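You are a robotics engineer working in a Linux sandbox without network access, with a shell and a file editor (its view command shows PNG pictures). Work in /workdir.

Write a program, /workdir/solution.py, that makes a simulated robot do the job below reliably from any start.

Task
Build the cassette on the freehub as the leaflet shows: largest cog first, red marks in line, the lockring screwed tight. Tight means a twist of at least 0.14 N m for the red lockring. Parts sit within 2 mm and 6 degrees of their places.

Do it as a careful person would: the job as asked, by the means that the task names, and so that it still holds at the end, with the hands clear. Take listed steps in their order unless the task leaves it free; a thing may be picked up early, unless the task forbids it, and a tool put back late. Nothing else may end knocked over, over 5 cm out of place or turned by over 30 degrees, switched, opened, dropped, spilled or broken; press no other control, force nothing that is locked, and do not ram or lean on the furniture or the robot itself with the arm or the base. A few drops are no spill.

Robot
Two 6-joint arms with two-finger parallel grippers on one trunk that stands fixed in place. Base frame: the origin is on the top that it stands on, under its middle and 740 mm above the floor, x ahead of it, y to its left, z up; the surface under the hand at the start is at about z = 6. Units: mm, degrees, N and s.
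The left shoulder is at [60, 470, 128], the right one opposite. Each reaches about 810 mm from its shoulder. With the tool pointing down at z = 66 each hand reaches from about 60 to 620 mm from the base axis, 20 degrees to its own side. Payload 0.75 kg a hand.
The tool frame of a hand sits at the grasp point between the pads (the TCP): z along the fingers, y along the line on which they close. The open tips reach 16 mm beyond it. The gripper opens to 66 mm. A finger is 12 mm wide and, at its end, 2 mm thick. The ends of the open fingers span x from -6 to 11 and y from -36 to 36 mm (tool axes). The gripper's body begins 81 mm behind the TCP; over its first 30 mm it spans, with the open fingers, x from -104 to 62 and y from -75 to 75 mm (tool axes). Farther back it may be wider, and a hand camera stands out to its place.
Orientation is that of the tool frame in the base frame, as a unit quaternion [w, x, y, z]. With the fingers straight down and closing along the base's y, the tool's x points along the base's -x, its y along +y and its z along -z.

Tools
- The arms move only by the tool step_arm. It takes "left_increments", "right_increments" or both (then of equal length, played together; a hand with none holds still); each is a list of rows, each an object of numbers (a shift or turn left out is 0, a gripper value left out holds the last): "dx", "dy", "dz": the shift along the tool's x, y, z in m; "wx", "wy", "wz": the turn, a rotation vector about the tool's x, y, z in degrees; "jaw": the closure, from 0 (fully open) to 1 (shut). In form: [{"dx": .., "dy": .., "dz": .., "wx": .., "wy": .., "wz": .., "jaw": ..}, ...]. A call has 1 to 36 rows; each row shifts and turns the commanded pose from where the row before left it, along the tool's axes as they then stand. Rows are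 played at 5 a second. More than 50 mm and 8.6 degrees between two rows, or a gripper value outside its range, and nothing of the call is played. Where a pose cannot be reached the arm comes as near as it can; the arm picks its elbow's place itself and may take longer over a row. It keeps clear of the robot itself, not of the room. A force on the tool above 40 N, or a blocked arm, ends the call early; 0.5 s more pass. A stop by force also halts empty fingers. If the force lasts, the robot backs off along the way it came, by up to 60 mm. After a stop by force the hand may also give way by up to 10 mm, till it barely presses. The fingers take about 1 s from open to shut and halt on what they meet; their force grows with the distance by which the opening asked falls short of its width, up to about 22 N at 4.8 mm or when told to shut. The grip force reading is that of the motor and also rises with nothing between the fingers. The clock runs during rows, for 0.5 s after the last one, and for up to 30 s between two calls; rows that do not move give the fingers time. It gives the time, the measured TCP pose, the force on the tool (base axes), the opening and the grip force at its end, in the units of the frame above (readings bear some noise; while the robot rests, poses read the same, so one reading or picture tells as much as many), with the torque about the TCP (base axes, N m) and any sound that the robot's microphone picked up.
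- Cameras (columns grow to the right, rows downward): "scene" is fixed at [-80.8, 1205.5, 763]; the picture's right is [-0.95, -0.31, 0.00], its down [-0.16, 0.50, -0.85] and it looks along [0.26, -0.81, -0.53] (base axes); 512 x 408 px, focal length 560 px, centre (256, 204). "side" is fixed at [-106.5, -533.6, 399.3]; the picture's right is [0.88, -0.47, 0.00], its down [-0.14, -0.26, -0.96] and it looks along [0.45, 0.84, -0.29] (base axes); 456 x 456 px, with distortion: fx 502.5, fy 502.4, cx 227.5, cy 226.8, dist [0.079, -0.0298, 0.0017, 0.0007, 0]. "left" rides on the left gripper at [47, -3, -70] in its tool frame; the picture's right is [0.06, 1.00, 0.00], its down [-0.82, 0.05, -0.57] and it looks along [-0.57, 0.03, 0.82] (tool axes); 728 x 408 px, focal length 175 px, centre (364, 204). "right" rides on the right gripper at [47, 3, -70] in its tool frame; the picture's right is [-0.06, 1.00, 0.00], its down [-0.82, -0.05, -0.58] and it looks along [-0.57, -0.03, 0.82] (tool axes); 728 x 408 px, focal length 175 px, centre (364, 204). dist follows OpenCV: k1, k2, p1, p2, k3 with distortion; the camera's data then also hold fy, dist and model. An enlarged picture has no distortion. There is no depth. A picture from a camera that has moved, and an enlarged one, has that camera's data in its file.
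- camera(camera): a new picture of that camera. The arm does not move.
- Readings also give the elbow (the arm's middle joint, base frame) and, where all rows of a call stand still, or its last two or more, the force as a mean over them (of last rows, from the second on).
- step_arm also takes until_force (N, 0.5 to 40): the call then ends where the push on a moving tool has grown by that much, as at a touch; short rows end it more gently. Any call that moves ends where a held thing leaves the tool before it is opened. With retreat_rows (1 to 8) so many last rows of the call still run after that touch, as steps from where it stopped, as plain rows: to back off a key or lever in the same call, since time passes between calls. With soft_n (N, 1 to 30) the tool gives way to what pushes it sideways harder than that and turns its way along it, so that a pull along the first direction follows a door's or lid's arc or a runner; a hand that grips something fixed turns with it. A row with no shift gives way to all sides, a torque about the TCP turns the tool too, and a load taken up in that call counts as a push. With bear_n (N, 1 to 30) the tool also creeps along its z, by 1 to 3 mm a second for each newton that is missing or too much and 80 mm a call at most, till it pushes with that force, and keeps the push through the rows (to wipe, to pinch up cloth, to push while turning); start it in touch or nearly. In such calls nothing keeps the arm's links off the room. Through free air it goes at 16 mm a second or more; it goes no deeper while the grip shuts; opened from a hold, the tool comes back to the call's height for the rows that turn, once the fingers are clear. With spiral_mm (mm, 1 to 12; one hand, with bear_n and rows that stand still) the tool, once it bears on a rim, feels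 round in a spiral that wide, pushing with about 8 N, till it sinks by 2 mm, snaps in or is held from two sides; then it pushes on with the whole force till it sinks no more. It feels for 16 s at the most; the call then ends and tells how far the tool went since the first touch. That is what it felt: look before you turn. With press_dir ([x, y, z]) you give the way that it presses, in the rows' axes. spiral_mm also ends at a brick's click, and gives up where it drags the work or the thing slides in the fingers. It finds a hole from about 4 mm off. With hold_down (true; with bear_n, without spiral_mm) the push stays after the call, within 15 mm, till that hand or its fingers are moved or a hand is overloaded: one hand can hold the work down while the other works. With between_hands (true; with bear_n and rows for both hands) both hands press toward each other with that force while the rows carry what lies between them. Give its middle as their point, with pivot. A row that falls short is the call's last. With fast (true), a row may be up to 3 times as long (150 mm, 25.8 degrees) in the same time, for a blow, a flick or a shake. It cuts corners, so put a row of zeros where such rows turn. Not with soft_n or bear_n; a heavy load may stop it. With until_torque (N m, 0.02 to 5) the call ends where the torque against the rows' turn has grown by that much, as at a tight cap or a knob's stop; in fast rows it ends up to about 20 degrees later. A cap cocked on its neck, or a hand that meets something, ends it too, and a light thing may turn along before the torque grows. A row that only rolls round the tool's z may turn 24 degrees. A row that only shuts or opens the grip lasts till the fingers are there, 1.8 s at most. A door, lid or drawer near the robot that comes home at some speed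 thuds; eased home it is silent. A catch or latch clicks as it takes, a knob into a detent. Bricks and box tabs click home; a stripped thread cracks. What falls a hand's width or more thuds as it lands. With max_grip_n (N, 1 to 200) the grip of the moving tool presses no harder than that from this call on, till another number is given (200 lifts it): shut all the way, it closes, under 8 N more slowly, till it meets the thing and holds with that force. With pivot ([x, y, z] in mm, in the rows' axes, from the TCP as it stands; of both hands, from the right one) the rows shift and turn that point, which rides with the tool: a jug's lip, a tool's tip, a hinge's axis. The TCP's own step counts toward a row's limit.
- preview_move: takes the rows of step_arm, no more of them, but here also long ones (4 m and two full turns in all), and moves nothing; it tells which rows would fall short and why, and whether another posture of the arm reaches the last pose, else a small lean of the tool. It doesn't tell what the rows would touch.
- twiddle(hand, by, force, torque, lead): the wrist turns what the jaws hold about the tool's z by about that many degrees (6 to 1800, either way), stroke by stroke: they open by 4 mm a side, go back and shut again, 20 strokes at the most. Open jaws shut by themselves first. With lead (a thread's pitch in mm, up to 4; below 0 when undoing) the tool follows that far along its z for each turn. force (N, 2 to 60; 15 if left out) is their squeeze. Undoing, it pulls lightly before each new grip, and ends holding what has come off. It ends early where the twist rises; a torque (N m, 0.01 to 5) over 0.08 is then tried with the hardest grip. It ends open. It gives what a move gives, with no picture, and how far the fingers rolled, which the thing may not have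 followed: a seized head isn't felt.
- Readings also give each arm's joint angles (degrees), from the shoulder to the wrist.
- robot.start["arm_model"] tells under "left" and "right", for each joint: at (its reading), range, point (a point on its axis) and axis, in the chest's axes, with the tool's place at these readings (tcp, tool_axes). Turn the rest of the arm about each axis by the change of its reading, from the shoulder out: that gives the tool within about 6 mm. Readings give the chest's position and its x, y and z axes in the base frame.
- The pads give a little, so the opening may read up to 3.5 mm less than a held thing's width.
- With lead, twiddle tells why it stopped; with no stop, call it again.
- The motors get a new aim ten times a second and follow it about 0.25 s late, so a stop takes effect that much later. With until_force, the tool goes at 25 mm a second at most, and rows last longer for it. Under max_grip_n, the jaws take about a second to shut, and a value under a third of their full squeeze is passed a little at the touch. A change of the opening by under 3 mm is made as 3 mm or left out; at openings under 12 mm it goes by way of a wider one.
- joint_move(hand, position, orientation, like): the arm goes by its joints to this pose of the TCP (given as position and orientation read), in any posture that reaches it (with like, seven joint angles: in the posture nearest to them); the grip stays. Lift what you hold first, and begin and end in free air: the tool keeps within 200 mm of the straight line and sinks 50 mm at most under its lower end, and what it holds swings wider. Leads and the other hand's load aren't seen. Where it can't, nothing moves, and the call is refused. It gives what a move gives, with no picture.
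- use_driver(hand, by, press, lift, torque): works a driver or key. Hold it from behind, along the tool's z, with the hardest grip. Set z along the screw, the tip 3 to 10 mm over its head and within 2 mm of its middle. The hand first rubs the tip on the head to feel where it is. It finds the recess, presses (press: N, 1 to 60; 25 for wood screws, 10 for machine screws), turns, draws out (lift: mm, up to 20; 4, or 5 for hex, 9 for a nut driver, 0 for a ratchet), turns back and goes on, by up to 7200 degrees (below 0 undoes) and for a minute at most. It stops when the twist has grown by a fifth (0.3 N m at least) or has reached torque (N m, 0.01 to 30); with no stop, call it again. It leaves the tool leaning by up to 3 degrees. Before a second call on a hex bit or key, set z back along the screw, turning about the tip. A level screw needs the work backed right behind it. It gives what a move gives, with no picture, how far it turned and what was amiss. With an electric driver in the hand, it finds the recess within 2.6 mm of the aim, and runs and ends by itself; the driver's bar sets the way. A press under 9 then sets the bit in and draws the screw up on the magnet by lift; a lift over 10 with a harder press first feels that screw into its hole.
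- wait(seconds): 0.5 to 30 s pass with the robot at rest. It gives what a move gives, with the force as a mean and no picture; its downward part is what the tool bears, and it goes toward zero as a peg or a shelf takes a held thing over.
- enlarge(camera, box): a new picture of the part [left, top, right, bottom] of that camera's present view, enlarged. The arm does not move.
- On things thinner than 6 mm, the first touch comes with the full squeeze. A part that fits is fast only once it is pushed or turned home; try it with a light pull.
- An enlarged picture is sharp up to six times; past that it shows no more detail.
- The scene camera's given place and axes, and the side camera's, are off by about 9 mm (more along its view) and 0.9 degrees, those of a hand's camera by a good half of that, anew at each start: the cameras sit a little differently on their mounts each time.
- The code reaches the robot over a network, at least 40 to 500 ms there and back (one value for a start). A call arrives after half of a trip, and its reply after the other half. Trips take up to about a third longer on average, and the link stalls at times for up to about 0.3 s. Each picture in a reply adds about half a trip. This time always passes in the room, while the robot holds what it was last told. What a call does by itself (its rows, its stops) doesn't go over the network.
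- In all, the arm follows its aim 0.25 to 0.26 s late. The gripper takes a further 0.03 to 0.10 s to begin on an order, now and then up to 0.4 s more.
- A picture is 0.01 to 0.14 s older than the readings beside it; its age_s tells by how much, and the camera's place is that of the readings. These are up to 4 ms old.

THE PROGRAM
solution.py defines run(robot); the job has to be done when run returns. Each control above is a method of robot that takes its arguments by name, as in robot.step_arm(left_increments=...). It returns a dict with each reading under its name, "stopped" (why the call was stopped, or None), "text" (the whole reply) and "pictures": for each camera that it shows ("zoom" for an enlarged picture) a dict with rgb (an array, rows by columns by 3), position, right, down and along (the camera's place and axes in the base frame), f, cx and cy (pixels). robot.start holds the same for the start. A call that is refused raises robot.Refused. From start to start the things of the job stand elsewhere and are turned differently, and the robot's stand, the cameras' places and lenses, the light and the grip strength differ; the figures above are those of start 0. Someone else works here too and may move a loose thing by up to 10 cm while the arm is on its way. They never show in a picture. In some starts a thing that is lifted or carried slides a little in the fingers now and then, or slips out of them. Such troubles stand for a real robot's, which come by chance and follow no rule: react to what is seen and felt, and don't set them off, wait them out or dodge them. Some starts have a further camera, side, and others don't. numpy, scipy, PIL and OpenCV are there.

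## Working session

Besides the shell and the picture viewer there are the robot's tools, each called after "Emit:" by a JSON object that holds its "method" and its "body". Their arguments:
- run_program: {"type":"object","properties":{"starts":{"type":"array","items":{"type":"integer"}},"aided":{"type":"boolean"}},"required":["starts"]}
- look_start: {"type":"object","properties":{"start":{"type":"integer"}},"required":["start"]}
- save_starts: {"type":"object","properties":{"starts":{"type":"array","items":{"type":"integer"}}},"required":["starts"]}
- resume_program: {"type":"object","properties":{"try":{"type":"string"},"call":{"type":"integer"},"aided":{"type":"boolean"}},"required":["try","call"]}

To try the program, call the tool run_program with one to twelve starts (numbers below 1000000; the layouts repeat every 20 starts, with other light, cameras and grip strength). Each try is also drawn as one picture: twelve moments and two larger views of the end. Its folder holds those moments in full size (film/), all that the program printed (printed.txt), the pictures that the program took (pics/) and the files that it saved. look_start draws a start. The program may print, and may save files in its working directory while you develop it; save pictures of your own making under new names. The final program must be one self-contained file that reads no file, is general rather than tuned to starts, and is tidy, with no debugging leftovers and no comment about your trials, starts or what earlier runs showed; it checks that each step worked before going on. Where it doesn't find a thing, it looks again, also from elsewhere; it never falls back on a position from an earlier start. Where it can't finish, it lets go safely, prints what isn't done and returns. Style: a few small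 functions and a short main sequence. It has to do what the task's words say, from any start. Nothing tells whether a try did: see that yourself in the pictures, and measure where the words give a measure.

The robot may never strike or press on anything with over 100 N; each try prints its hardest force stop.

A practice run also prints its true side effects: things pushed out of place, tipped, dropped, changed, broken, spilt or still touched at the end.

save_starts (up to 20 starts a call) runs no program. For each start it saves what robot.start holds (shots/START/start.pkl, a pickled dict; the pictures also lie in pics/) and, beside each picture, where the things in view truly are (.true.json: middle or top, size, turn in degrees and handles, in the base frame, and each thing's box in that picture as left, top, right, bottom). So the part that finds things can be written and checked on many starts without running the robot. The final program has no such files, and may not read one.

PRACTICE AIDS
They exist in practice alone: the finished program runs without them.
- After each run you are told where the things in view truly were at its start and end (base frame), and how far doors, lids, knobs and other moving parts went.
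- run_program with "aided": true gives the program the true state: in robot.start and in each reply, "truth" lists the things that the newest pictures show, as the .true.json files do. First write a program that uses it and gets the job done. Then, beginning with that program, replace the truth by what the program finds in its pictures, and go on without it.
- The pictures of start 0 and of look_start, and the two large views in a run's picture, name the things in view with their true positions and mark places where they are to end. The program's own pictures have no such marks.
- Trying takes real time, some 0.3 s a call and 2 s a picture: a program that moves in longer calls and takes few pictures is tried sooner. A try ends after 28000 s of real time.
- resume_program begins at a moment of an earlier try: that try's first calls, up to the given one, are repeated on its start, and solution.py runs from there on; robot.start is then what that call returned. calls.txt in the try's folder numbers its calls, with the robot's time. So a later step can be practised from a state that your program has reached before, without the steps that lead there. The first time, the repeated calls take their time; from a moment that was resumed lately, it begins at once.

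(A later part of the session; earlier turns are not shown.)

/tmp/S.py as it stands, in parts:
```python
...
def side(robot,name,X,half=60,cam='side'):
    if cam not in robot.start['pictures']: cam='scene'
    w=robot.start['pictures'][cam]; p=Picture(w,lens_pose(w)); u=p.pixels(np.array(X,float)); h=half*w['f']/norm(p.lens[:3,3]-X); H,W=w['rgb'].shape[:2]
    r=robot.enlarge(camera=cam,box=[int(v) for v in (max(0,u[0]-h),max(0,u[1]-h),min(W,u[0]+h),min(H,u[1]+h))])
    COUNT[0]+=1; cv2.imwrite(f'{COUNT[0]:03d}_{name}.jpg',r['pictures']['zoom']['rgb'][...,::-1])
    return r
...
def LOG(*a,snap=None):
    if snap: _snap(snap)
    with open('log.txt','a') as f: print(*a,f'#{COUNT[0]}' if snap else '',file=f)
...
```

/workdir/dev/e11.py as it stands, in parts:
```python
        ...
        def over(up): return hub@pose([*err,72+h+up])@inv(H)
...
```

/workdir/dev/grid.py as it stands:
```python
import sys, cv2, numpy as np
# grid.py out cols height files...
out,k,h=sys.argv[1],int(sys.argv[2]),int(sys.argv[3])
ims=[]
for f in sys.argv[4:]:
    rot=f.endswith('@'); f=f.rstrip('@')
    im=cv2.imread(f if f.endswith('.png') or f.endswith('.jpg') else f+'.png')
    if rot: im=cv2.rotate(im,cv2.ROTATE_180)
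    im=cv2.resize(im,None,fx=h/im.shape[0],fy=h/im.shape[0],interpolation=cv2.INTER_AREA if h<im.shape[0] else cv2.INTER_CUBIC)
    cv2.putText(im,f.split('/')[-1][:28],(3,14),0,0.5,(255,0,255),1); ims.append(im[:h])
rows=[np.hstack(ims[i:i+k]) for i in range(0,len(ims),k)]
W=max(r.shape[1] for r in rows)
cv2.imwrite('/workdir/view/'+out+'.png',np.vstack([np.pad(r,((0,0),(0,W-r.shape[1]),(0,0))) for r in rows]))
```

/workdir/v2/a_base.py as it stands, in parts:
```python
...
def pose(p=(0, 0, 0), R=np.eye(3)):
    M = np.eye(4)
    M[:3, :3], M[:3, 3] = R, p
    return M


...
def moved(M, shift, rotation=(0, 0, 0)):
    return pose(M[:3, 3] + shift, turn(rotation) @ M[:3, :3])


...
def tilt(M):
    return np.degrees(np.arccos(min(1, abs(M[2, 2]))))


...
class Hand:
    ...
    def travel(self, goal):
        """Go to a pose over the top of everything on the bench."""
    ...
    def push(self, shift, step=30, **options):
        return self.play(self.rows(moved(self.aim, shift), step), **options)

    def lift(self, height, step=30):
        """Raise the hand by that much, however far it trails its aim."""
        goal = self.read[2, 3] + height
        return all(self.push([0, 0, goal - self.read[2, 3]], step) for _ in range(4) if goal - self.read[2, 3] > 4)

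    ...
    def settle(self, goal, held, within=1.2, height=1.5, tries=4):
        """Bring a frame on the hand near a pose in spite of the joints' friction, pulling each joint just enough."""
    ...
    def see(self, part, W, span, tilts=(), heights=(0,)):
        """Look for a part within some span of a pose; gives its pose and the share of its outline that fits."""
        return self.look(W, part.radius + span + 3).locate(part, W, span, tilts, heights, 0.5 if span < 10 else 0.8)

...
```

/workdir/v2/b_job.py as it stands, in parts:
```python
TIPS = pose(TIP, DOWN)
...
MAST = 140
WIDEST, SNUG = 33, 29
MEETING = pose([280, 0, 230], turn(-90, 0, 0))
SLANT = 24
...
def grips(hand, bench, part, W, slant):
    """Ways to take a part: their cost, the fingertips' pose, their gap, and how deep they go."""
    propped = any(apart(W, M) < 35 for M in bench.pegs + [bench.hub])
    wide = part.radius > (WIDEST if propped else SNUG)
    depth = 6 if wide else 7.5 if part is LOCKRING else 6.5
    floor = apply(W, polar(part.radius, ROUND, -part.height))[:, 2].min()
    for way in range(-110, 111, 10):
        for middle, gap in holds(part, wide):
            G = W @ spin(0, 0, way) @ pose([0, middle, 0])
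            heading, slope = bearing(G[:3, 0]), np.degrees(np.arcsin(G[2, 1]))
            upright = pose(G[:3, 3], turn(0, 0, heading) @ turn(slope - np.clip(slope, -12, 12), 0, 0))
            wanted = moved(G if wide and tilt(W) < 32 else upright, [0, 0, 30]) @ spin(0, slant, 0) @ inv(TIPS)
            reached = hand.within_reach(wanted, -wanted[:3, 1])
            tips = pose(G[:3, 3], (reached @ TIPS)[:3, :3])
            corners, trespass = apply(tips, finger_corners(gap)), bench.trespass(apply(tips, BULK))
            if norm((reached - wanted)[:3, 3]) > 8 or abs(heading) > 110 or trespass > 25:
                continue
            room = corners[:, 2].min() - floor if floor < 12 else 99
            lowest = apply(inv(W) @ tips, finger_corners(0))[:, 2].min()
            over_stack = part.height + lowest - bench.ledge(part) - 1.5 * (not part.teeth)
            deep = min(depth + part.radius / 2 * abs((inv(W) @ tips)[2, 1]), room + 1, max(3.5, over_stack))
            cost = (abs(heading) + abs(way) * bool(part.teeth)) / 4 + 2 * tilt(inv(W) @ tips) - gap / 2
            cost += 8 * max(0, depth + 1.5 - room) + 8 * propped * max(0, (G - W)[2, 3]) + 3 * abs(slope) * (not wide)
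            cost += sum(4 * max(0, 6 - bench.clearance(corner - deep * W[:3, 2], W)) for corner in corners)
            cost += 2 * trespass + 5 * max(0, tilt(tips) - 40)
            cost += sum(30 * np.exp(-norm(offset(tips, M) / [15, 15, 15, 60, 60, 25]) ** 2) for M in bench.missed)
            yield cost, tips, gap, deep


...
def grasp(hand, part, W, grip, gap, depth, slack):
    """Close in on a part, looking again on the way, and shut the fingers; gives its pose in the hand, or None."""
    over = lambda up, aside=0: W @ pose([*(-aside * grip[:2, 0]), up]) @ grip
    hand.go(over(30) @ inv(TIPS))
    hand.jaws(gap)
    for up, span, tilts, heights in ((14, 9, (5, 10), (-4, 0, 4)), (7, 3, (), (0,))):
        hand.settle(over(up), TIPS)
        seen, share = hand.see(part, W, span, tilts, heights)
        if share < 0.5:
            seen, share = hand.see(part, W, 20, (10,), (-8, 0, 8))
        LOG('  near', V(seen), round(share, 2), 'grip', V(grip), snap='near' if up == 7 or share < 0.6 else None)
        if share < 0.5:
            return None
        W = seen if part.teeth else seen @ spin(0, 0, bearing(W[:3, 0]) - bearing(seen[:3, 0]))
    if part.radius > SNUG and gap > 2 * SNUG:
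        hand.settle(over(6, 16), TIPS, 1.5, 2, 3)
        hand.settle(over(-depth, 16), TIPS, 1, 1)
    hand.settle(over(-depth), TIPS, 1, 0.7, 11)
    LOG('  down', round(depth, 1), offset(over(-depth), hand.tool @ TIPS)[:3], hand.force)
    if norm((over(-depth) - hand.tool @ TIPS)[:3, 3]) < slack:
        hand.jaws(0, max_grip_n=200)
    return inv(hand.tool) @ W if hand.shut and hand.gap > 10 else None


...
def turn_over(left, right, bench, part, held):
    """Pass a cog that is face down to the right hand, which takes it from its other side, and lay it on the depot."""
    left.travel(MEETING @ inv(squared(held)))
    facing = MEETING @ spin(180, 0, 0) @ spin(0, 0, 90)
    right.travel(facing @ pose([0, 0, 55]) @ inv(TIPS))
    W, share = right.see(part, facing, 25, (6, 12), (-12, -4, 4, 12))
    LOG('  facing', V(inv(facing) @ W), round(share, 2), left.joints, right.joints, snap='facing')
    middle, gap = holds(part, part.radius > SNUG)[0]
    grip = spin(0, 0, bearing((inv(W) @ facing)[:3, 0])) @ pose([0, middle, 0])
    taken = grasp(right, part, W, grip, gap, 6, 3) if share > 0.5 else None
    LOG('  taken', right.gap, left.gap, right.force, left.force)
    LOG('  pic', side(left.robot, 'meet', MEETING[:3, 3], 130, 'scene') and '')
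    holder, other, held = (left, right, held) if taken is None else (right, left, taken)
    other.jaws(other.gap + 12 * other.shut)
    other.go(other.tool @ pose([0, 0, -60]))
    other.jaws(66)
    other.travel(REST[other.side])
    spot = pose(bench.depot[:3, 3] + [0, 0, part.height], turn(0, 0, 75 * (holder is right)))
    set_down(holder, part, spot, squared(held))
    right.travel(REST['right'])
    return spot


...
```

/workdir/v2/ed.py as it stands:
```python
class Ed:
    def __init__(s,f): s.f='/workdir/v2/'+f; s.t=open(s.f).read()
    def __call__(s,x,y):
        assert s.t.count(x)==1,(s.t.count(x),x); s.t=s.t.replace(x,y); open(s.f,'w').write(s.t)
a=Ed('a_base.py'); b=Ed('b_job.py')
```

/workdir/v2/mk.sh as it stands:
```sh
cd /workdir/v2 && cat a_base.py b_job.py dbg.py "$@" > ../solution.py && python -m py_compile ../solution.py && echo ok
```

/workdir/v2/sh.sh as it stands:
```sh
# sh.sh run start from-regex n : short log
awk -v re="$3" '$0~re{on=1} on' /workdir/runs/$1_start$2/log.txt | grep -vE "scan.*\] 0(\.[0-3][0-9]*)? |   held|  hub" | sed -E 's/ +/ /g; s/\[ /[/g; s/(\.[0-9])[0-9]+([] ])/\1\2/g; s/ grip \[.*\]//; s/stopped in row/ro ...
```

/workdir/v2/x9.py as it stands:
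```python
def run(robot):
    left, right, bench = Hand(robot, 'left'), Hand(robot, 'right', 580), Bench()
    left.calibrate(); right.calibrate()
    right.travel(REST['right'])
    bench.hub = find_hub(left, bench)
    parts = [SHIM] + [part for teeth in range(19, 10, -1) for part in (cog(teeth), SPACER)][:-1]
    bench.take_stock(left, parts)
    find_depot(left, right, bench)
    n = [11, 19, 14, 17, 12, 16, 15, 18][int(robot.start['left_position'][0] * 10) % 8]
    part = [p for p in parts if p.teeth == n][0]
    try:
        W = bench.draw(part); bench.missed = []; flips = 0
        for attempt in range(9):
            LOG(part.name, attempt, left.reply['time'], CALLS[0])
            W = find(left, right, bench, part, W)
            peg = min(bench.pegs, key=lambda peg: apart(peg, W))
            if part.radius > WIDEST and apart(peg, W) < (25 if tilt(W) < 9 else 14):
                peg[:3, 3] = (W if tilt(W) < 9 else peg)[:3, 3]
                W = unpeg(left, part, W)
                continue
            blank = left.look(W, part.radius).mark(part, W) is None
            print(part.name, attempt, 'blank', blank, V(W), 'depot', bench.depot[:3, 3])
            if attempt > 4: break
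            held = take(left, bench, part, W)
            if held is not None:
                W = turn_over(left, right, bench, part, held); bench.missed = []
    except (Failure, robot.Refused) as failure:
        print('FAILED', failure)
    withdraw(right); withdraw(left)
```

Emit:
{"method": "run_program", "body": {"starts": [0,8,1]}}

```text
start 0: the program ran to its end; ended at 593 s after 372 calls; force stops 0; side effects: none; picture: runs/054_start0/film.png
truly, at the start (base frame, mm): gold base shim middle [295.0, 30.0, 21.0], turned -90.0 degrees; nineteen-tooth cog middle [245.0, 355.0, 21.0], turned -98.0 degrees; black cog spacer middle [225.0, 100.0, 21.0], turned -90.0 degrees; eighteen-tooth cog middle [455.0, 145.0, 21.0], turned -91.0 degrees; black cog spacer middle [225.0, 30.0, 21.0], turned -90.0 degrees; seventeen-tooth cog middle [350.0, 465.0, 21.0], turned -84.0 degrees; black cog spacer middle [225.0, -40.0, 21.0], turned -90.0 degrees; sixteen-tooth cog middle [455.0, 355.0, 21.0], turned -94.0 degrees; black cog spacer middle [295.0, 100.0, 21.0], turned -90.0 degrees; fifteen-tooth cog middle [455.0, 45.0, 21.0], turned -87.0 degrees; black cog spacer middle [295.0, -40.0, 21.0], turned -90.0 degrees; fourteen-tooth cog middle [455.0, 465.0, 21.0], turned -97.0 degrees; black cog spacer middle [365.0, 100.0, 21.0], turned -90.0 degrees; thirteen-tooth cog middle [245.0, 465.0, 21.0], turned -90.0 degrees; black cog spacer middle [365.0, 30.0, 21.0], turned -90.0 degrees; twelve-tooth cog middle [350.0, 355.0, 21.0], turned -83.0 degrees
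truly, at the end (base frame, mm): gold base shim middle [295.0, 30.0, 21.0], turned -90.0 degrees; nineteen-tooth cog middle [245.0, 355.0, 21.0], turned -98.0 degrees; black cog spacer middle [225.0, 100.0, 21.0], turned -90.0 degrees; eighteen-tooth cog middle [455.0, 145.0, 21.0], turned -91.0 degrees; black cog spacer middle [225.0, 30.0, 21.0], turned -90.0 degrees; seventeen-tooth cog middle [350.0, 465.0, 21.0], turned -84.0 degrees; black cog spacer middle [225.0, -40.0, 21.0], turned -90.0 degrees; sixteen-tooth cog middle [455.0, 355.0, 21.0], turned -94.0 degrees; black cog spacer middle [295.0, 100.0, 21.0], turned -90.0 degrees; fifteen-tooth cog middle [148.0, 33.0, 1.0], turned -2.0 degrees; black cog spacer middle [295.0, -40.0, 21.0], turned -90.0 degrees; fourteen-tooth cog middle [455.0, 465.0, 21.0], turned -97.0 degrees; black cog spacer middle [365.0, 100.0, 21.0], turned -90.0 degrees; thirteen-tooth cog middle [245.0, 465.0, 21.0], turned -90.0 degrees; black cog spacer middle [365.0, 30.0, 21.0], turned -90.0 degrees; twelve-tooth cog middle [350.0, 355.0, 21.0], turned -83.0 degrees
15-tooth cog 0 blank False [456.38  50.34  21.61  -0.41   0.17   5.46] depot [143.18  34.23  -2.8 ]
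15-tooth cog 1 blank True [154.08  39.58   5.55   0.51  -1.04  80.09] depot [143.18  34.23  -2.8 ]
15-tooth cog 2 blank False [151.86  37.39   5.35   0.4   -1.12  79.58] depot [143.18  34.23  -2.8 ]
15-tooth cog 3 blank True [151.37  39.93   5.96   0.32  -0.97  78.7 ] depot [143.18  34.23  -2.8 ]
15-tooth cog 4 blank False [151.26  39.76   5.54   0.31  -1.14  78.54] depot [143.18  34.23  -2.8 ]
15-tooth cog 5 blank True [151.38  41.74   5.33   0.36  -1.04  79.12] depot [143.18  34.23  -2.8 ]

start 8: the program ran to its end; ended at 359 s after 224 calls; force stops 0; side effects: none; picture: runs/054_start8/film.png
truly, at the start (base frame, mm): gold base shim middle [245.0, 30.0, 21.0], turned -90.0 degrees; nineteen-tooth cog middle [195.0, 355.0, 21.0], turned -98.0 degrees; black cog spacer middle [175.0, 100.0, 21.0], turned -90.0 degrees; eighteen-tooth cog middle [405.0, 145.0, 21.0], turned -91.0 degrees; black cog spacer middle [175.0, 30.0, 21.0], turned -90.0 degrees; seventeen-tooth cog middle [300.0, 465.0, 21.0], turned -84.0 degrees; black cog spacer middle [175.0, -40.0, 21.0], turned -90.0 degrees; sixteen-tooth cog middle [405.0, 355.0, 21.0], turned -94.0 degrees; black cog spacer middle [245.0, 100.0, 21.0], turned -90.0 degrees; fifteen-tooth cog middle [405.0, 45.0, 21.0], turned -87.0 degrees; black cog spacer middle [245.0, -40.0, 21.0], turned -90.0 degrees; fourteen-tooth cog middle [405.0, 465.0, 21.0], turned -97.0 degrees; black cog spacer middle [315.0, 100.0, 21.0], turned -90.0 degrees; thirteen-tooth cog middle [195.0, 465.0, 21.0], turned -90.0 degrees; black cog spacer middle [315.0, 30.0, 21.0], turned -90.0 degrees; twelve-tooth cog middle [300.0, 355.0, 21.0], turned -83.0 degrees
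truly, at the end (base frame, mm): gold base shim middle [245.0, 30.0, 21.0], turned -90.0 degrees; nineteen-tooth cog middle [195.0, 355.0, 21.0], turned -98.0 degrees; black cog spacer middle [175.0, 100.0, 21.0], turned -90.0 degrees; eighteen-tooth cog middle [405.0, 145.0, 21.0], turned -91.0 degrees; black cog spacer middle [175.0, 30.0, 21.0], turned -90.0 degrees; seventeen-tooth cog middle [300.0, 465.0, 21.0], turned -84.0 degrees; black cog spacer middle [175.0, -40.0, 21.0], turned -90.0 degrees; sixteen-tooth cog middle [405.0, 355.0, 21.0], turned -94.0 degrees; black cog spacer middle [245.0, 100.0, 21.0], turned -90.0 degrees; fifteen-tooth cog middle [405.0, 45.0, 21.0], turned -87.0 degrees; black cog spacer middle [245.0, -40.0, 21.0], turned -90.0 degrees; fourteen-tooth cog middle [405.0, 465.0, 21.0], turned -97.0 degrees; black cog spacer middle [315.0, 100.0, 21.0], turned -90.0 degrees; thirteen-tooth cog middle [195.0, 465.0, 21.0], turned -90.0 degrees; black cog spacer middle [315.0, 30.0, 21.0], turned -90.0 degrees; twelve-tooth cog middle [300.0, 355.0, 21.0], turned -83.0 degrees
11-tooth cog 0 blank False [405.04 251.01  20.42   0.51   0.55  -6.41] depot [ 86.95 109.72  -3.74]
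11-tooth cog 1 blank True [ 92.24 104.5    2.13  -1.45   0.21  69.22] depot [ 86.95 109.72  -3.74]
11-tooth cog 2 blank True [ 92.52 104.57   1.94  -1.56   0.19  69.15] depot [ 86.95 109.72  -3.74]
11-tooth cog 3 blank True [99.98  5.19  2.1  -1.13 -0.72  1.2 ] depot [ 86.95 109.72  -3.74]
11-tooth cog 4 blank True [98.06 18.59  1.8  -1.09 -0.98 -7.83] depot [ 86.95 109.72  -3.74]
11-tooth cog 5 blank True [100.96  44.83   1.81  -1.17  -0.76 -14.91] depot [ 86.95 109.72  -3.74]

start 1: the program ran to its end; ended at 437 s after 257 calls; force stops 0; side effects: none; picture: runs/054_start1/film.png
truly, at the start (base frame, mm): gold base shim middle [295.0, -20.0, 21.0], turned -90.0 degrees; nineteen-tooth cog middle [245.0, 305.0, 21.0], turned -98.0 degrees; black cog spacer middle [225.0, 50.0, 21.0], turned -90.0 degrees; eighteen-tooth cog middle [455.0, 95.0, 21.0], turned -91.0 degrees; black cog spacer middle [225.0, -20.0, 21.0], turned -90.0 degrees; seventeen-tooth cog middle [350.0, 415.0, 21.0], turned -84.0 degrees; black cog spacer middle [225.0, -90.0, 21.0], turned -90.0 degrees; sixteen-tooth cog middle [455.0, 305.0, 21.0], turned -94.0 degrees; black cog spacer middle [295.0, 50.0, 21.0], turned -90.0 degrees; fifteen-tooth cog middle [455.0, -5.0, 21.0], turned -87.0 degrees; black cog spacer middle [295.0, -90.0, 21.0], turned -90.0 degrees; fourteen-tooth cog middle [455.0, 415.0, 21.0], turned -97.0 degrees; black cog spacer middle [365.0, 50.0, 21.0], turned -90.0 degrees; thirteen-tooth cog middle [245.0, 415.0, 21.0], turned -90.0 degrees; black cog spacer middle [365.0, -20.0, 21.0], turned -90.0 degrees; twelve-tooth cog middle [350.0, 305.0, 21.0], turned -83.0 degrees
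truly, at the end (base frame, mm): gold base shim middle [295.0, -20.0, 21.0], turned -90.0 degrees; nineteen-tooth cog middle [245.0, 305.0, 21.0], turned -98.0 degrees; black cog spacer middle [225.0, 50.0, 21.0], turned -90.0 degrees; eighteen-tooth cog middle [136.0, 24.0, 1.0], turned 108.0 degrees; black cog spacer middle [225.0, -20.0, 21.0], turned -90.0 degrees; seventeen-tooth cog middle [350.0, 415.0, 21.0], turned -84.0 degrees; black cog spacer middle [225.0, -90.0, 21.0], turned -90.0 degrees; sixteen-tooth cog middle [455.0, 305.0, 21.0], turned -94.0 degrees; black cog spacer middle [295.0, 50.0, 21.0], turned -90.0 degrees; fifteen-tooth cog middle [455.0, -5.0, 21.0], turned -87.0 degrees; black cog spacer middle [295.0, -90.0, 21.0], turned -90.0 degrees; fourteen-tooth cog middle [455.0, 415.0, 21.0], turned -97.0 degrees; black cog spacer middle [365.0, 50.0, 21.0], turned -90.0 degrees; thirteen-tooth cog middle [245.0, 415.0, 21.0], turned -90.0 degrees; black cog spacer middle [365.0, -20.0, 21.0], turned -90.0 degrees; twelve-tooth cog middle [350.0, 305.0, 21.0], turned -83.0 degrees
18-tooth cog 1 blank False [437.38  83.04  22.17  12.47 -14.13  -2.07] depot [135.49  35.24  -4.84]
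18-tooth cog 2 blank True [129.45  50.21   5.88   1.49  -1.35  71.96] depot [135.49  35.24  -4.84]
18-tooth cog 3 blank True [129.34  50.55   5.08   1.54  -1.31  71.95] depot [135.49  35.24  -4.84]
18-tooth cog 4 blank True [138.62  39.54   5.78   1.92  -0.31   6.79] depot [135.49  35.24  -4.84]
18-tooth cog 5 blank True [135.32  34.62   5.54   1.8   -0.11  -1.09] depot [135.49  35.24  -4.84]
```

```bash
cd /workdir && for s in 0 8 1; do echo == $s; sh v2/sh.sh 054 $s 'cog [0-9] |  down|^ down|lifted|no grip|facing|taken|STOP|LAG|RENEW|REFUS|PREV|set down' 300 | grep -vE 'stock|red ' | cut -c1-150; done; python dev/grid.py v 4 400 $(ls runs/054_start0/*meet* | head -1) $(ls runs/054_start0/*facing* | head -1) $(ls runs/054_start8/*meet* | head -3) $(ls runs/054_start1/*meet* | head -3)
```

```text
== 0
15-tooth cog 0 68.4 18 
 found [456.3 50.3 21.6 -0.4 0.1 5.4] 0.9 #3
 near [456.9 51.7 21.0 -0.5 -0.1 5.9] 0.9 
 near [457.2 52.1 20.7 -0.4 -0.0 6.0] 0.8 #4
 down 6.6 [0.7 -0.2 -0.3] [-1.8 2.6 3.3] 
 lifted [2.5 -0.0 6.3 0.9 15.9 10.3] 0.8 62.8 #5
 facing [-20.6 12.0 6.4 -1.8 1.6 -8.0] 0.9 [58.1, 4.2, 0.0, 124.4, 154.1, 39.4, -67.9] [41.7, 1.0, 0
 near [267.7 -6.2 208.7 70.3 -62.7 62.7] 0.8 
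 near [267.4 -5.7 209.2 70.4 -62.9 62.5] 0.7 #7
 down 6 [0.0 1.3 1.2] [-2.4 -2.2 -0.7] 
 taken 15.6 62.6 [-2.6 -2.5 -0.3] [4. -5.8 0.3] 
 pic 
 set down [145.4 35.5 7.4 -0.1 -1.0 75.2] [-1.4 -3.6 -0.5] 14.7 
15-tooth cog 1 149.5 70 
 found [154.0 39.5 5.5 0.5 -1.0 80.0] 1.0 #9
 near [154.8 38.0 4.4 0.2 -1.0 80.1] 0.9 
 near [154.8 37.7 4.3 0.4 -1.0 80.2] 0.8 #10
 down 3.5 [0.0 -0.2 -2.3] [-1.4 5.5 1.1] 
 lifted [-1.0 -24.0 1.6 -0.2 0.7 78.1] 0.8 14.5 #11
 facing [-18.5 13.7 4.7 -0.8 -2. -73.8] 0.9 [48.9, 10.8, 0.0, 120.9, 126.5, 54.9, -50.8] [42.1, 1.1,
 near [265.9 -4.4 210.2 90.3 -13.6 11.3] 0.7 
 near [265.8 -4.4 210.0 90.3 -13.6 11.2] 0.7 #13
 down 6 [0.2 0.4 -0.8] [0.3 -0.3 3.7] 
 taken 15.6 14.5 [1.1 0.1 3.5] [-0.2 0.7 3.9] 
 pic 
 set down [145.7 33.4 6.2 -0.4 -0.5 75.0] [-1. -2.4 -0.4] 15.6 
15-tooth cog 2 246.4 121 
 found [151.8 37.3 5.3 0.4 -1.1 79.5] 1.0 #15
 near [152.6 36.0 4.6 0.3 -1.1 79.7] 0.8 
 near [152.5 35.7 4.9 0.3 -1.1 79.6] 0.8 #16
 down 3.5 [-0.0 0.1 -1.9] [-1.9 8.2 1.2] 
 lifted [-0.4 -24.0 1.6 -0.8 0.8 79.1] 0.8 14.5 #17
 facing [-19. 12.7 4.4 -1.2 -1.6 -2.9] 0.9 [48.8, 10.6, 0.0, 120.9, 125.6, 54.3, -50.2] [41.7, 0.9, 
 near [267. -4.5 210.2 70.9 -68.6 65.1] 0.7 
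 near [267.0 -4.2 209.9 71.0 -68.4 65.0] 0.7 #19
 down 6 [0.6 -0.6 0.1] [-3.3 -1.9 4.6] 
 taken 14.5 14.5 [-3.8 -1.9 4.4] [-2.1 1.7 3.9] 
 pic 
 set down [142.9 35.0 7.3 -0.0 -0.9 74.9] [-1. -8.9 2.3] 14.5 
15-tooth cog 3 349.0 174 
 found [151.3 39.9 5.9 0.3 -0.9 78.7 ] 1.0 #21
 near [152.6 38.5 4.5 0.4 -1. 78.8] 0.8 
 near [152.4 38.6 4.3 0.4 -1.0 78.8] 0.8 #22
 down 3.4 [0.5 1.2 -2.2] [0.2 -2.2 6.6] 
 lifted [1.6 -23.9 1.4 0.0 0.5 71.5] 0.8 14.5 #23
 facing [-19.9 13.2 3.0 -1.7 -1.2 4.3] 0.9 [49.1, 10.5, 0.0, 122.0, 127.5, 55.1, -51.7] [41.7, 1.0, 
 near [266.6 -3.4 210.2 67.0 -73.9 70.7] 0.7 
 near [266.8 -3.5 210.4 67.0 -73.7 70.7] 0.7 #25
 down 6 [-0.2 0.4 0.9] [-0.6 -1.3 -2.5] 
 taken 15.2 14.7 [-1.8 -1.4 -0.3] [-5.7 6.5 2. ] 
 pic 
 set down [143.3 35.2 5.9 0.5 -0.2 74.9] [-1.3 -15.3 17.8] 15.2 
15-tooth cog 4 457.3 233 
 found [151.2 39.7 5.5 0.3 -1.1 78.5] 1.0 #27
 near [152.4 38.5 4.5 0.4 -1.0 78.8] 0.9 
 near [152.3 38.1 4.5 0.4 -1.0 78.7] 0.8 #28
 down 3.5 [0.3 0.8 -2.2] [0.6 -1.6 6.5] 
 lifted [2.1 -24.2 1.7 -0.2 0.7 73.5] 0.9 14.5 #29
 facing [-20.3 15.9 4.2 -1.8 -1.2 2.3] 0.8 [49.6, 10.3, 0.0, 122.1, 127.3, 54.6, -51.8] [41.8, 0.9, 
 near [264.4 -4.4 210.0 68.1 -72.5 68.9] 0.7 
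 near [264.2 -4.6 210.1 68.1 -72.4 68.9] 0.7 #31
 down 6 [0.8 0.3 0.0] [-3.7 -5.9 1.8] 
 taken 15.0 14.5 [-1.9 -3.3 4.7] [-4.8 5.4 3. ] 
 pic 
 set down [143.6 37.4 5.9 0.5 -0.7 74.6] [-1. -4.7 14.4] 15.0 
15-tooth cog 5 553.6 283 
 found [151.3 41.7 5.3 0.3 -1.0 79.1] 1.0 #33
== 8
11-tooth cog 0 62.0 16 
 found [405.0 251.0 20.4 0.5 0.5 -6.4] 0.9 #3
 near [405.5 249.9 20.0 0.3 0.2 -6.5] 0.7 
 near [405.3 249.9 19.8 0.4 0.5 -6.6 ] 0.6 #4
 down 6.6 [-0.5 0.5 -0.5] [-1.4 -0.1 4.7] 
 lifted [-0.7 -0.0 6.1 0.9 0.0 0.4] 0.6 46.0 #5
 facing [1.2 -4.8 -12.3 2.5 -0.4 7.7] 0.8 [49.1, 8.4, 0.0, 118.1, 124.2, 51.8, -50.2] [42.0, 0.4, 0.
 near [285.4 11.9 230.3 68.0 -74.2 76.8] 0.5 #7
 near [285.2 12.4 229.8 68.0 -74.0 76.9] 0.5 #8
 down 6 [0.6 -0.2 0.5] [-7.9 -8.4 1.5] 
 taken 46.4 46.0 [-4.1 -5.5 0.7] [0.4 -0.5 5.5] 
 pic 
 set down [87.3 112.8 9.3 0.1 -0.8 75.5] [-0.3 3.7 1.6] 46.4 
11-tooth cog 1 130.4 59 
 found [92.2 104.5 2.1 -1.4 0.2 69.2] 0.9 #10
 near [91.6 104.3 2.1 -0.8 0.9 68.9] 0.8 
 near [91.3 104.9 1.5 -0.9 0.9 68.9] 0.7 #11
 down 3.4 [-6.1 1.9 -2.7] [-1.2 6.2 -0.2] 
 no grip 65.9 
11-tooth cog 2 186.1 76 
 found [92.5 104.5 1.9 -1.5 0.1 69.1] 0.9 #12
 near [91.3 105.0 1.9 -0.8 0.6 68.9] 0.8 
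 near [91.3 105.4 1.4 -1.1 0.4 68.8] 0.6 #13
 down 3.4 [-3.3 0.6 -3.4] [-1.6 0.8 5.7] 
 lifted [-4.2 0.3 -0.1 -0.7 1.3 58.3] 0.7 45.6 #14
 STOP left row 6 (left hand): the held thing left the tool;  [142.1, 86.9, 150.0] 
 facing [17.6 14.3 12.5 -0.0 0.4 0.7 ] 0.2 [48.5, 7.1, 0.0, 120.3, 121.5, 50.0, -47.9] [41.8, 0.3, 0
 taken 64.4 0.0 [-7.4 -7.3 0.3] [-6.4 6.7 0.9] 
 pic 
 set down [87.0 111.7 0.9 0.2 0.1 -0.2] [-0.3 2.3 7.3] 0.0 
11-tooth cog 3 260.5 110 
 found [76.2 87.9 -5.6 -2.9 46.0 13.0] 0.0 #17
 scan [101. 9.4 -2.1 -0.7 -0.1 2.1] 1.0 #21
 found [99.9 5.1 2.1 -1.1 -0.7 1.2 ] 0.9 #22
 near [99.6 5.8 1.7 -1.2 -0.6 1.1] 0.7 
 near [98.9 5.9 1.6 -1.2 -0.4 0.9] 0.6 #23
 down 3.4 [-0.9 0.0 -3.4] [-0.3 7.1 8.5] 
 no grip 0.0 
11-tooth cog 4 321.0 134 
 found [98.0 18.5 1.8 -1.0 -0.9 -7.8] 0.9 #24
 near [96.7 18.8 1.9 -1.2 -0.6 -8.0] 0.8 
 near [96.8 18.7 1.4 -1.1 -0.5 -8.1 ] 0.6 #25
 down 3.4 [0.3 -1.4 -3.7] [0.4 6.6 10.6] 
 STOP left row 4 (left hand): the held thing left the tool;  [99.5, 21.9, 19.9] 
 no grip 0.0 
11-tooth cog 5 349.3 152 
 found [100.9 44.8 1.8 -1.1 -0.7 -14.9] 0.9 #26
== 1
18-tooth cog 0 75.5 19 
 found [454.1 99.9 25.1 -0.8 -0.5 -1.1] 1.0 #3
 under [-0.0 0.9 -0.0 -0. -0.0 0.0] 
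18-tooth cog 1 123.8 48 
 found [437.3 83.0 22.1 12.4 -14.1 -2.0] 0.9 #4
 near [436.8 86.8 18.0 13.6 -13.5 -0.9] 0.9 
 near [436.8 86.5 18.1 13.7 -13.7 -0.8] 0.8 #5
 down 6.0 [0.0 0.3 0.4] [-7.5 10.9 1.1] 
 lifted [0.4 -26.4 6.0 -0.2 -0.1 -60.2] 0.8 21.1 #6
 facing [-13.8 26.7 5.3 -1.6 -5.2 8.8 ] 0.9 [49.1, 12.6, 0.0, 121.1, 129.2, 57.9, -51.7] [41.8, -1.0
 near [254.5 -5.5 219.0 67.3 -80.8 71.3] 0.7 
 near [255.0 -5.3 219.3 66.8 -80.9 71.5 ] 0.6 #8
 down 6 [1. -0.1 0.2] [3.7 8.9 -3.1] 
 taken 21.8 21.1 [5.9 7. 0.2] [-4.1 3.8 4.1] 
 pic 
 set down [137.3 37.3 5.9 -0.1 -1.1 74.8] [-2.5 -13.6 0.3] 21.8 
18-tooth cog 2 199.0 93 
 found [129.4 50.2 5.8 1.4 -1.3 71.9] 1.0 #10
 near [129.9 48.9 4.3 1.4 -1.3 72.5] 0.9 
 near [130.2 48.8 4.1 1.3 -1.4 72.4] 0.9 #11
 down 4.4 [-1.7 2.1 -3.1] [-0.5 -2.9 4.6] 
 no grip 30.3 
18-tooth cog 3 259.4 113 
 found [129.3 50.5 5.0 1.5 -1.3 71.9] 1.0 #12
 near [130.5 49.2 4.4 1.6 -1.6 72.4] 0.9 
 near [130.6 48.9 4.5 1.5 -1.6 72.5 ] 0.9 #13
 down 4.2 [-1.5 1.4 -2.9 ] [-1.5 3.8 3.8] 
 lifted [0.2 -26.6 1.3 0.1 0.5 31.2] 0.9 21.8 #14
 facing [-12.1 22.2 12.6 -9.0 8.5 -95.5] 0.3 [48.7, 12.4, 0.0, 122.2, 129.8, 58.7, -52.5] [41.9, -1.
 taken 65.9 21.5 [-6.4 -5.7 1.5] [-7.4 7. 2.6] 
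 pic 
 STOP left row 12 (left hand): the held thing left the tool;  [163.9, 56.8, 146.9] 
 set down [136.3 34.5 7.1 -0.5 -0.2 -0.2] [1. -3.7 9.6] 0.0 
18-tooth cog 4 346.4 149 
 found [138.6 39.5 5.7 1.9 -0.3 6.7] 1.0 #17
 near [139.3 38.6 4.4 1.7 -0.3 7.2] 0.9 
 near [139.3 38.1 4.5 1.7 -0.3 7.3] 0.9 #18
 down 4.4 [0.0 -0.3 -2.9] [0.6 -2.9 10.5] 
 lifted [0.5 -26.8 1.8 -0.5 -0.1 0.8] 0.9 20.4 #19
 facing [16.6 25.1 -9.0 12.9 7.6 -7.8] 0.2 [48.7, 12.9, 0.0, 122.0, 128.1, 58.0, -50.9] [42.8, -0.7,
 taken 65.9 20.4 [-7. -5.4 0.9] [-4.5 5.4 2.5] 
 pic 
 set down [136.4 32.7 6.1 -0.6 -0.2 -0.5] [-0.5 0.7 10.3] 20.4 
18-tooth cog 5 424.9 185 
 found [135.3 34.6 5.5 1.8 -0.1 -1.0] 1.0 #22
 RENEW right [6.9 1.3 3.9 -0.7 0.0 -0.0] 
```

View /workdir/view/v.png

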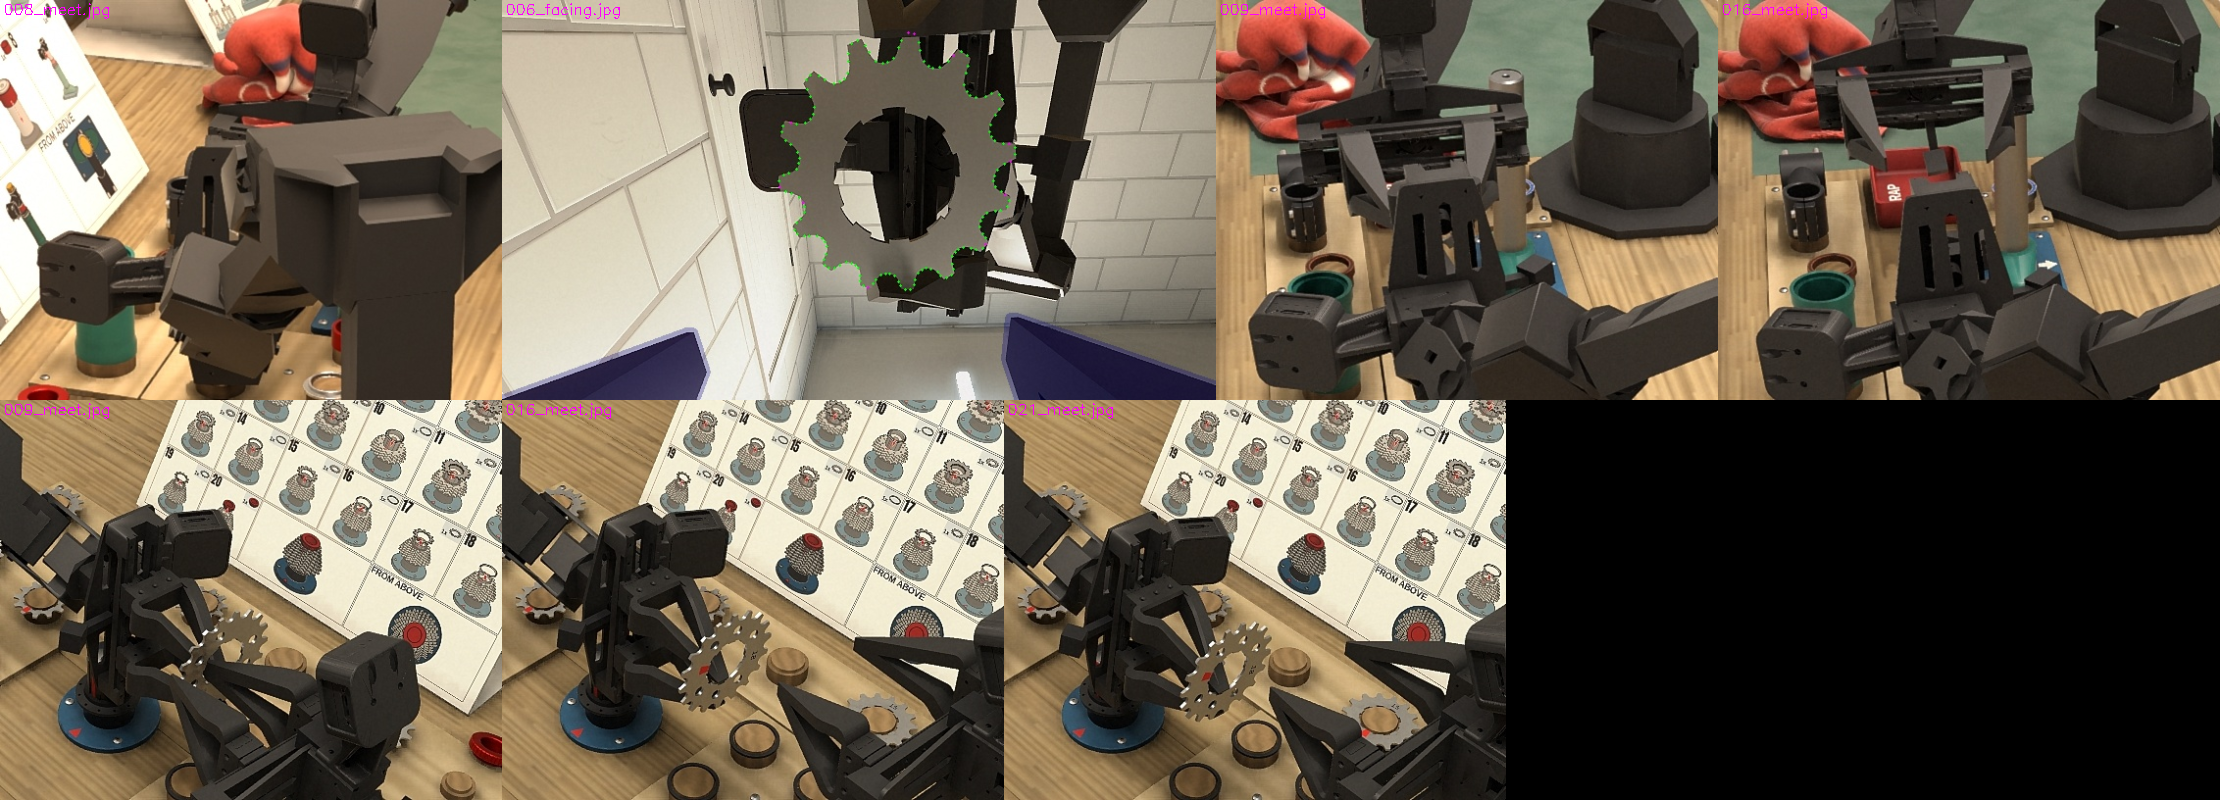

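```bash
cd /workdir/v2 && python - <<'EOF'
from ed import *
a('''    def lift(self, height, step=30):''','''    def bear(self, force):
        """Press down until the hand rests on something with about that force."""
        for _ in range(12):
            if self.force[2] > force or not self.push([0, 0, -2]):
                break

    def lift(self, height, step=30):''')
b('''    right.travel(facing @ pose([0, 0, 55]) @ inv(TIPS))
    W, share = right.see(part, facing, 25, (6, 12), (-12, -4, 4, 12))
''','''    right.travel(facing @ pose([0, 0, 65]) @ inv(TIPS))
    W, share = right.see(part, facing, 50, (8,), range(-24, 25, 8))
''')
b('''    hand.settle(over(-depth), TIPS, 1, 0.7, 11)
''','''    hand.settle(over(-depth if depth >= SHALLOW else 1), TIPS, 1, 0.7, 11)
    if depth < SHALLOW:
        hand.bear(12)
''')
b('''room + 1, max(3.5, over_stack))''','''room - 0.5, max(SHALLOW, over_stack))''')
b('''WIDEST, SNUG = 33, 29
''','''WIDEST, SNUG, SHALLOW = 33, 29, 3.5
''')
b('''            wanted = moved(G if wide and tilt(W) < 32 else upright, [0, 0, 30])''','''            wanted = moved(G if tilt(W) < (32 if wide else 4 * (not propped)) else upright, [0, 0, 30])''')
b('''if floor < 12 else 99''','''if floor < 12 or not propped else 99''')
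b('''    LOG('  pic', side(left.robot, 'meet', MEETING[:3, 3], 130, 'scene') and '')
''','')
t=open('x9.py').read()
t=t.replace('''n = [11, 19, 14, 17, 12, 16, 15, 18][int(robot.start['left_position'][0] * 10) % 8]''','''n = [11, 19, 14, 17, 12, 11, 13, 18][int(robot.start['left_position'][0] * 10) % 8]''')
open('x9.py','w').write(t)
EOF
sh mk.sh x9.py
```

```text
ok
```

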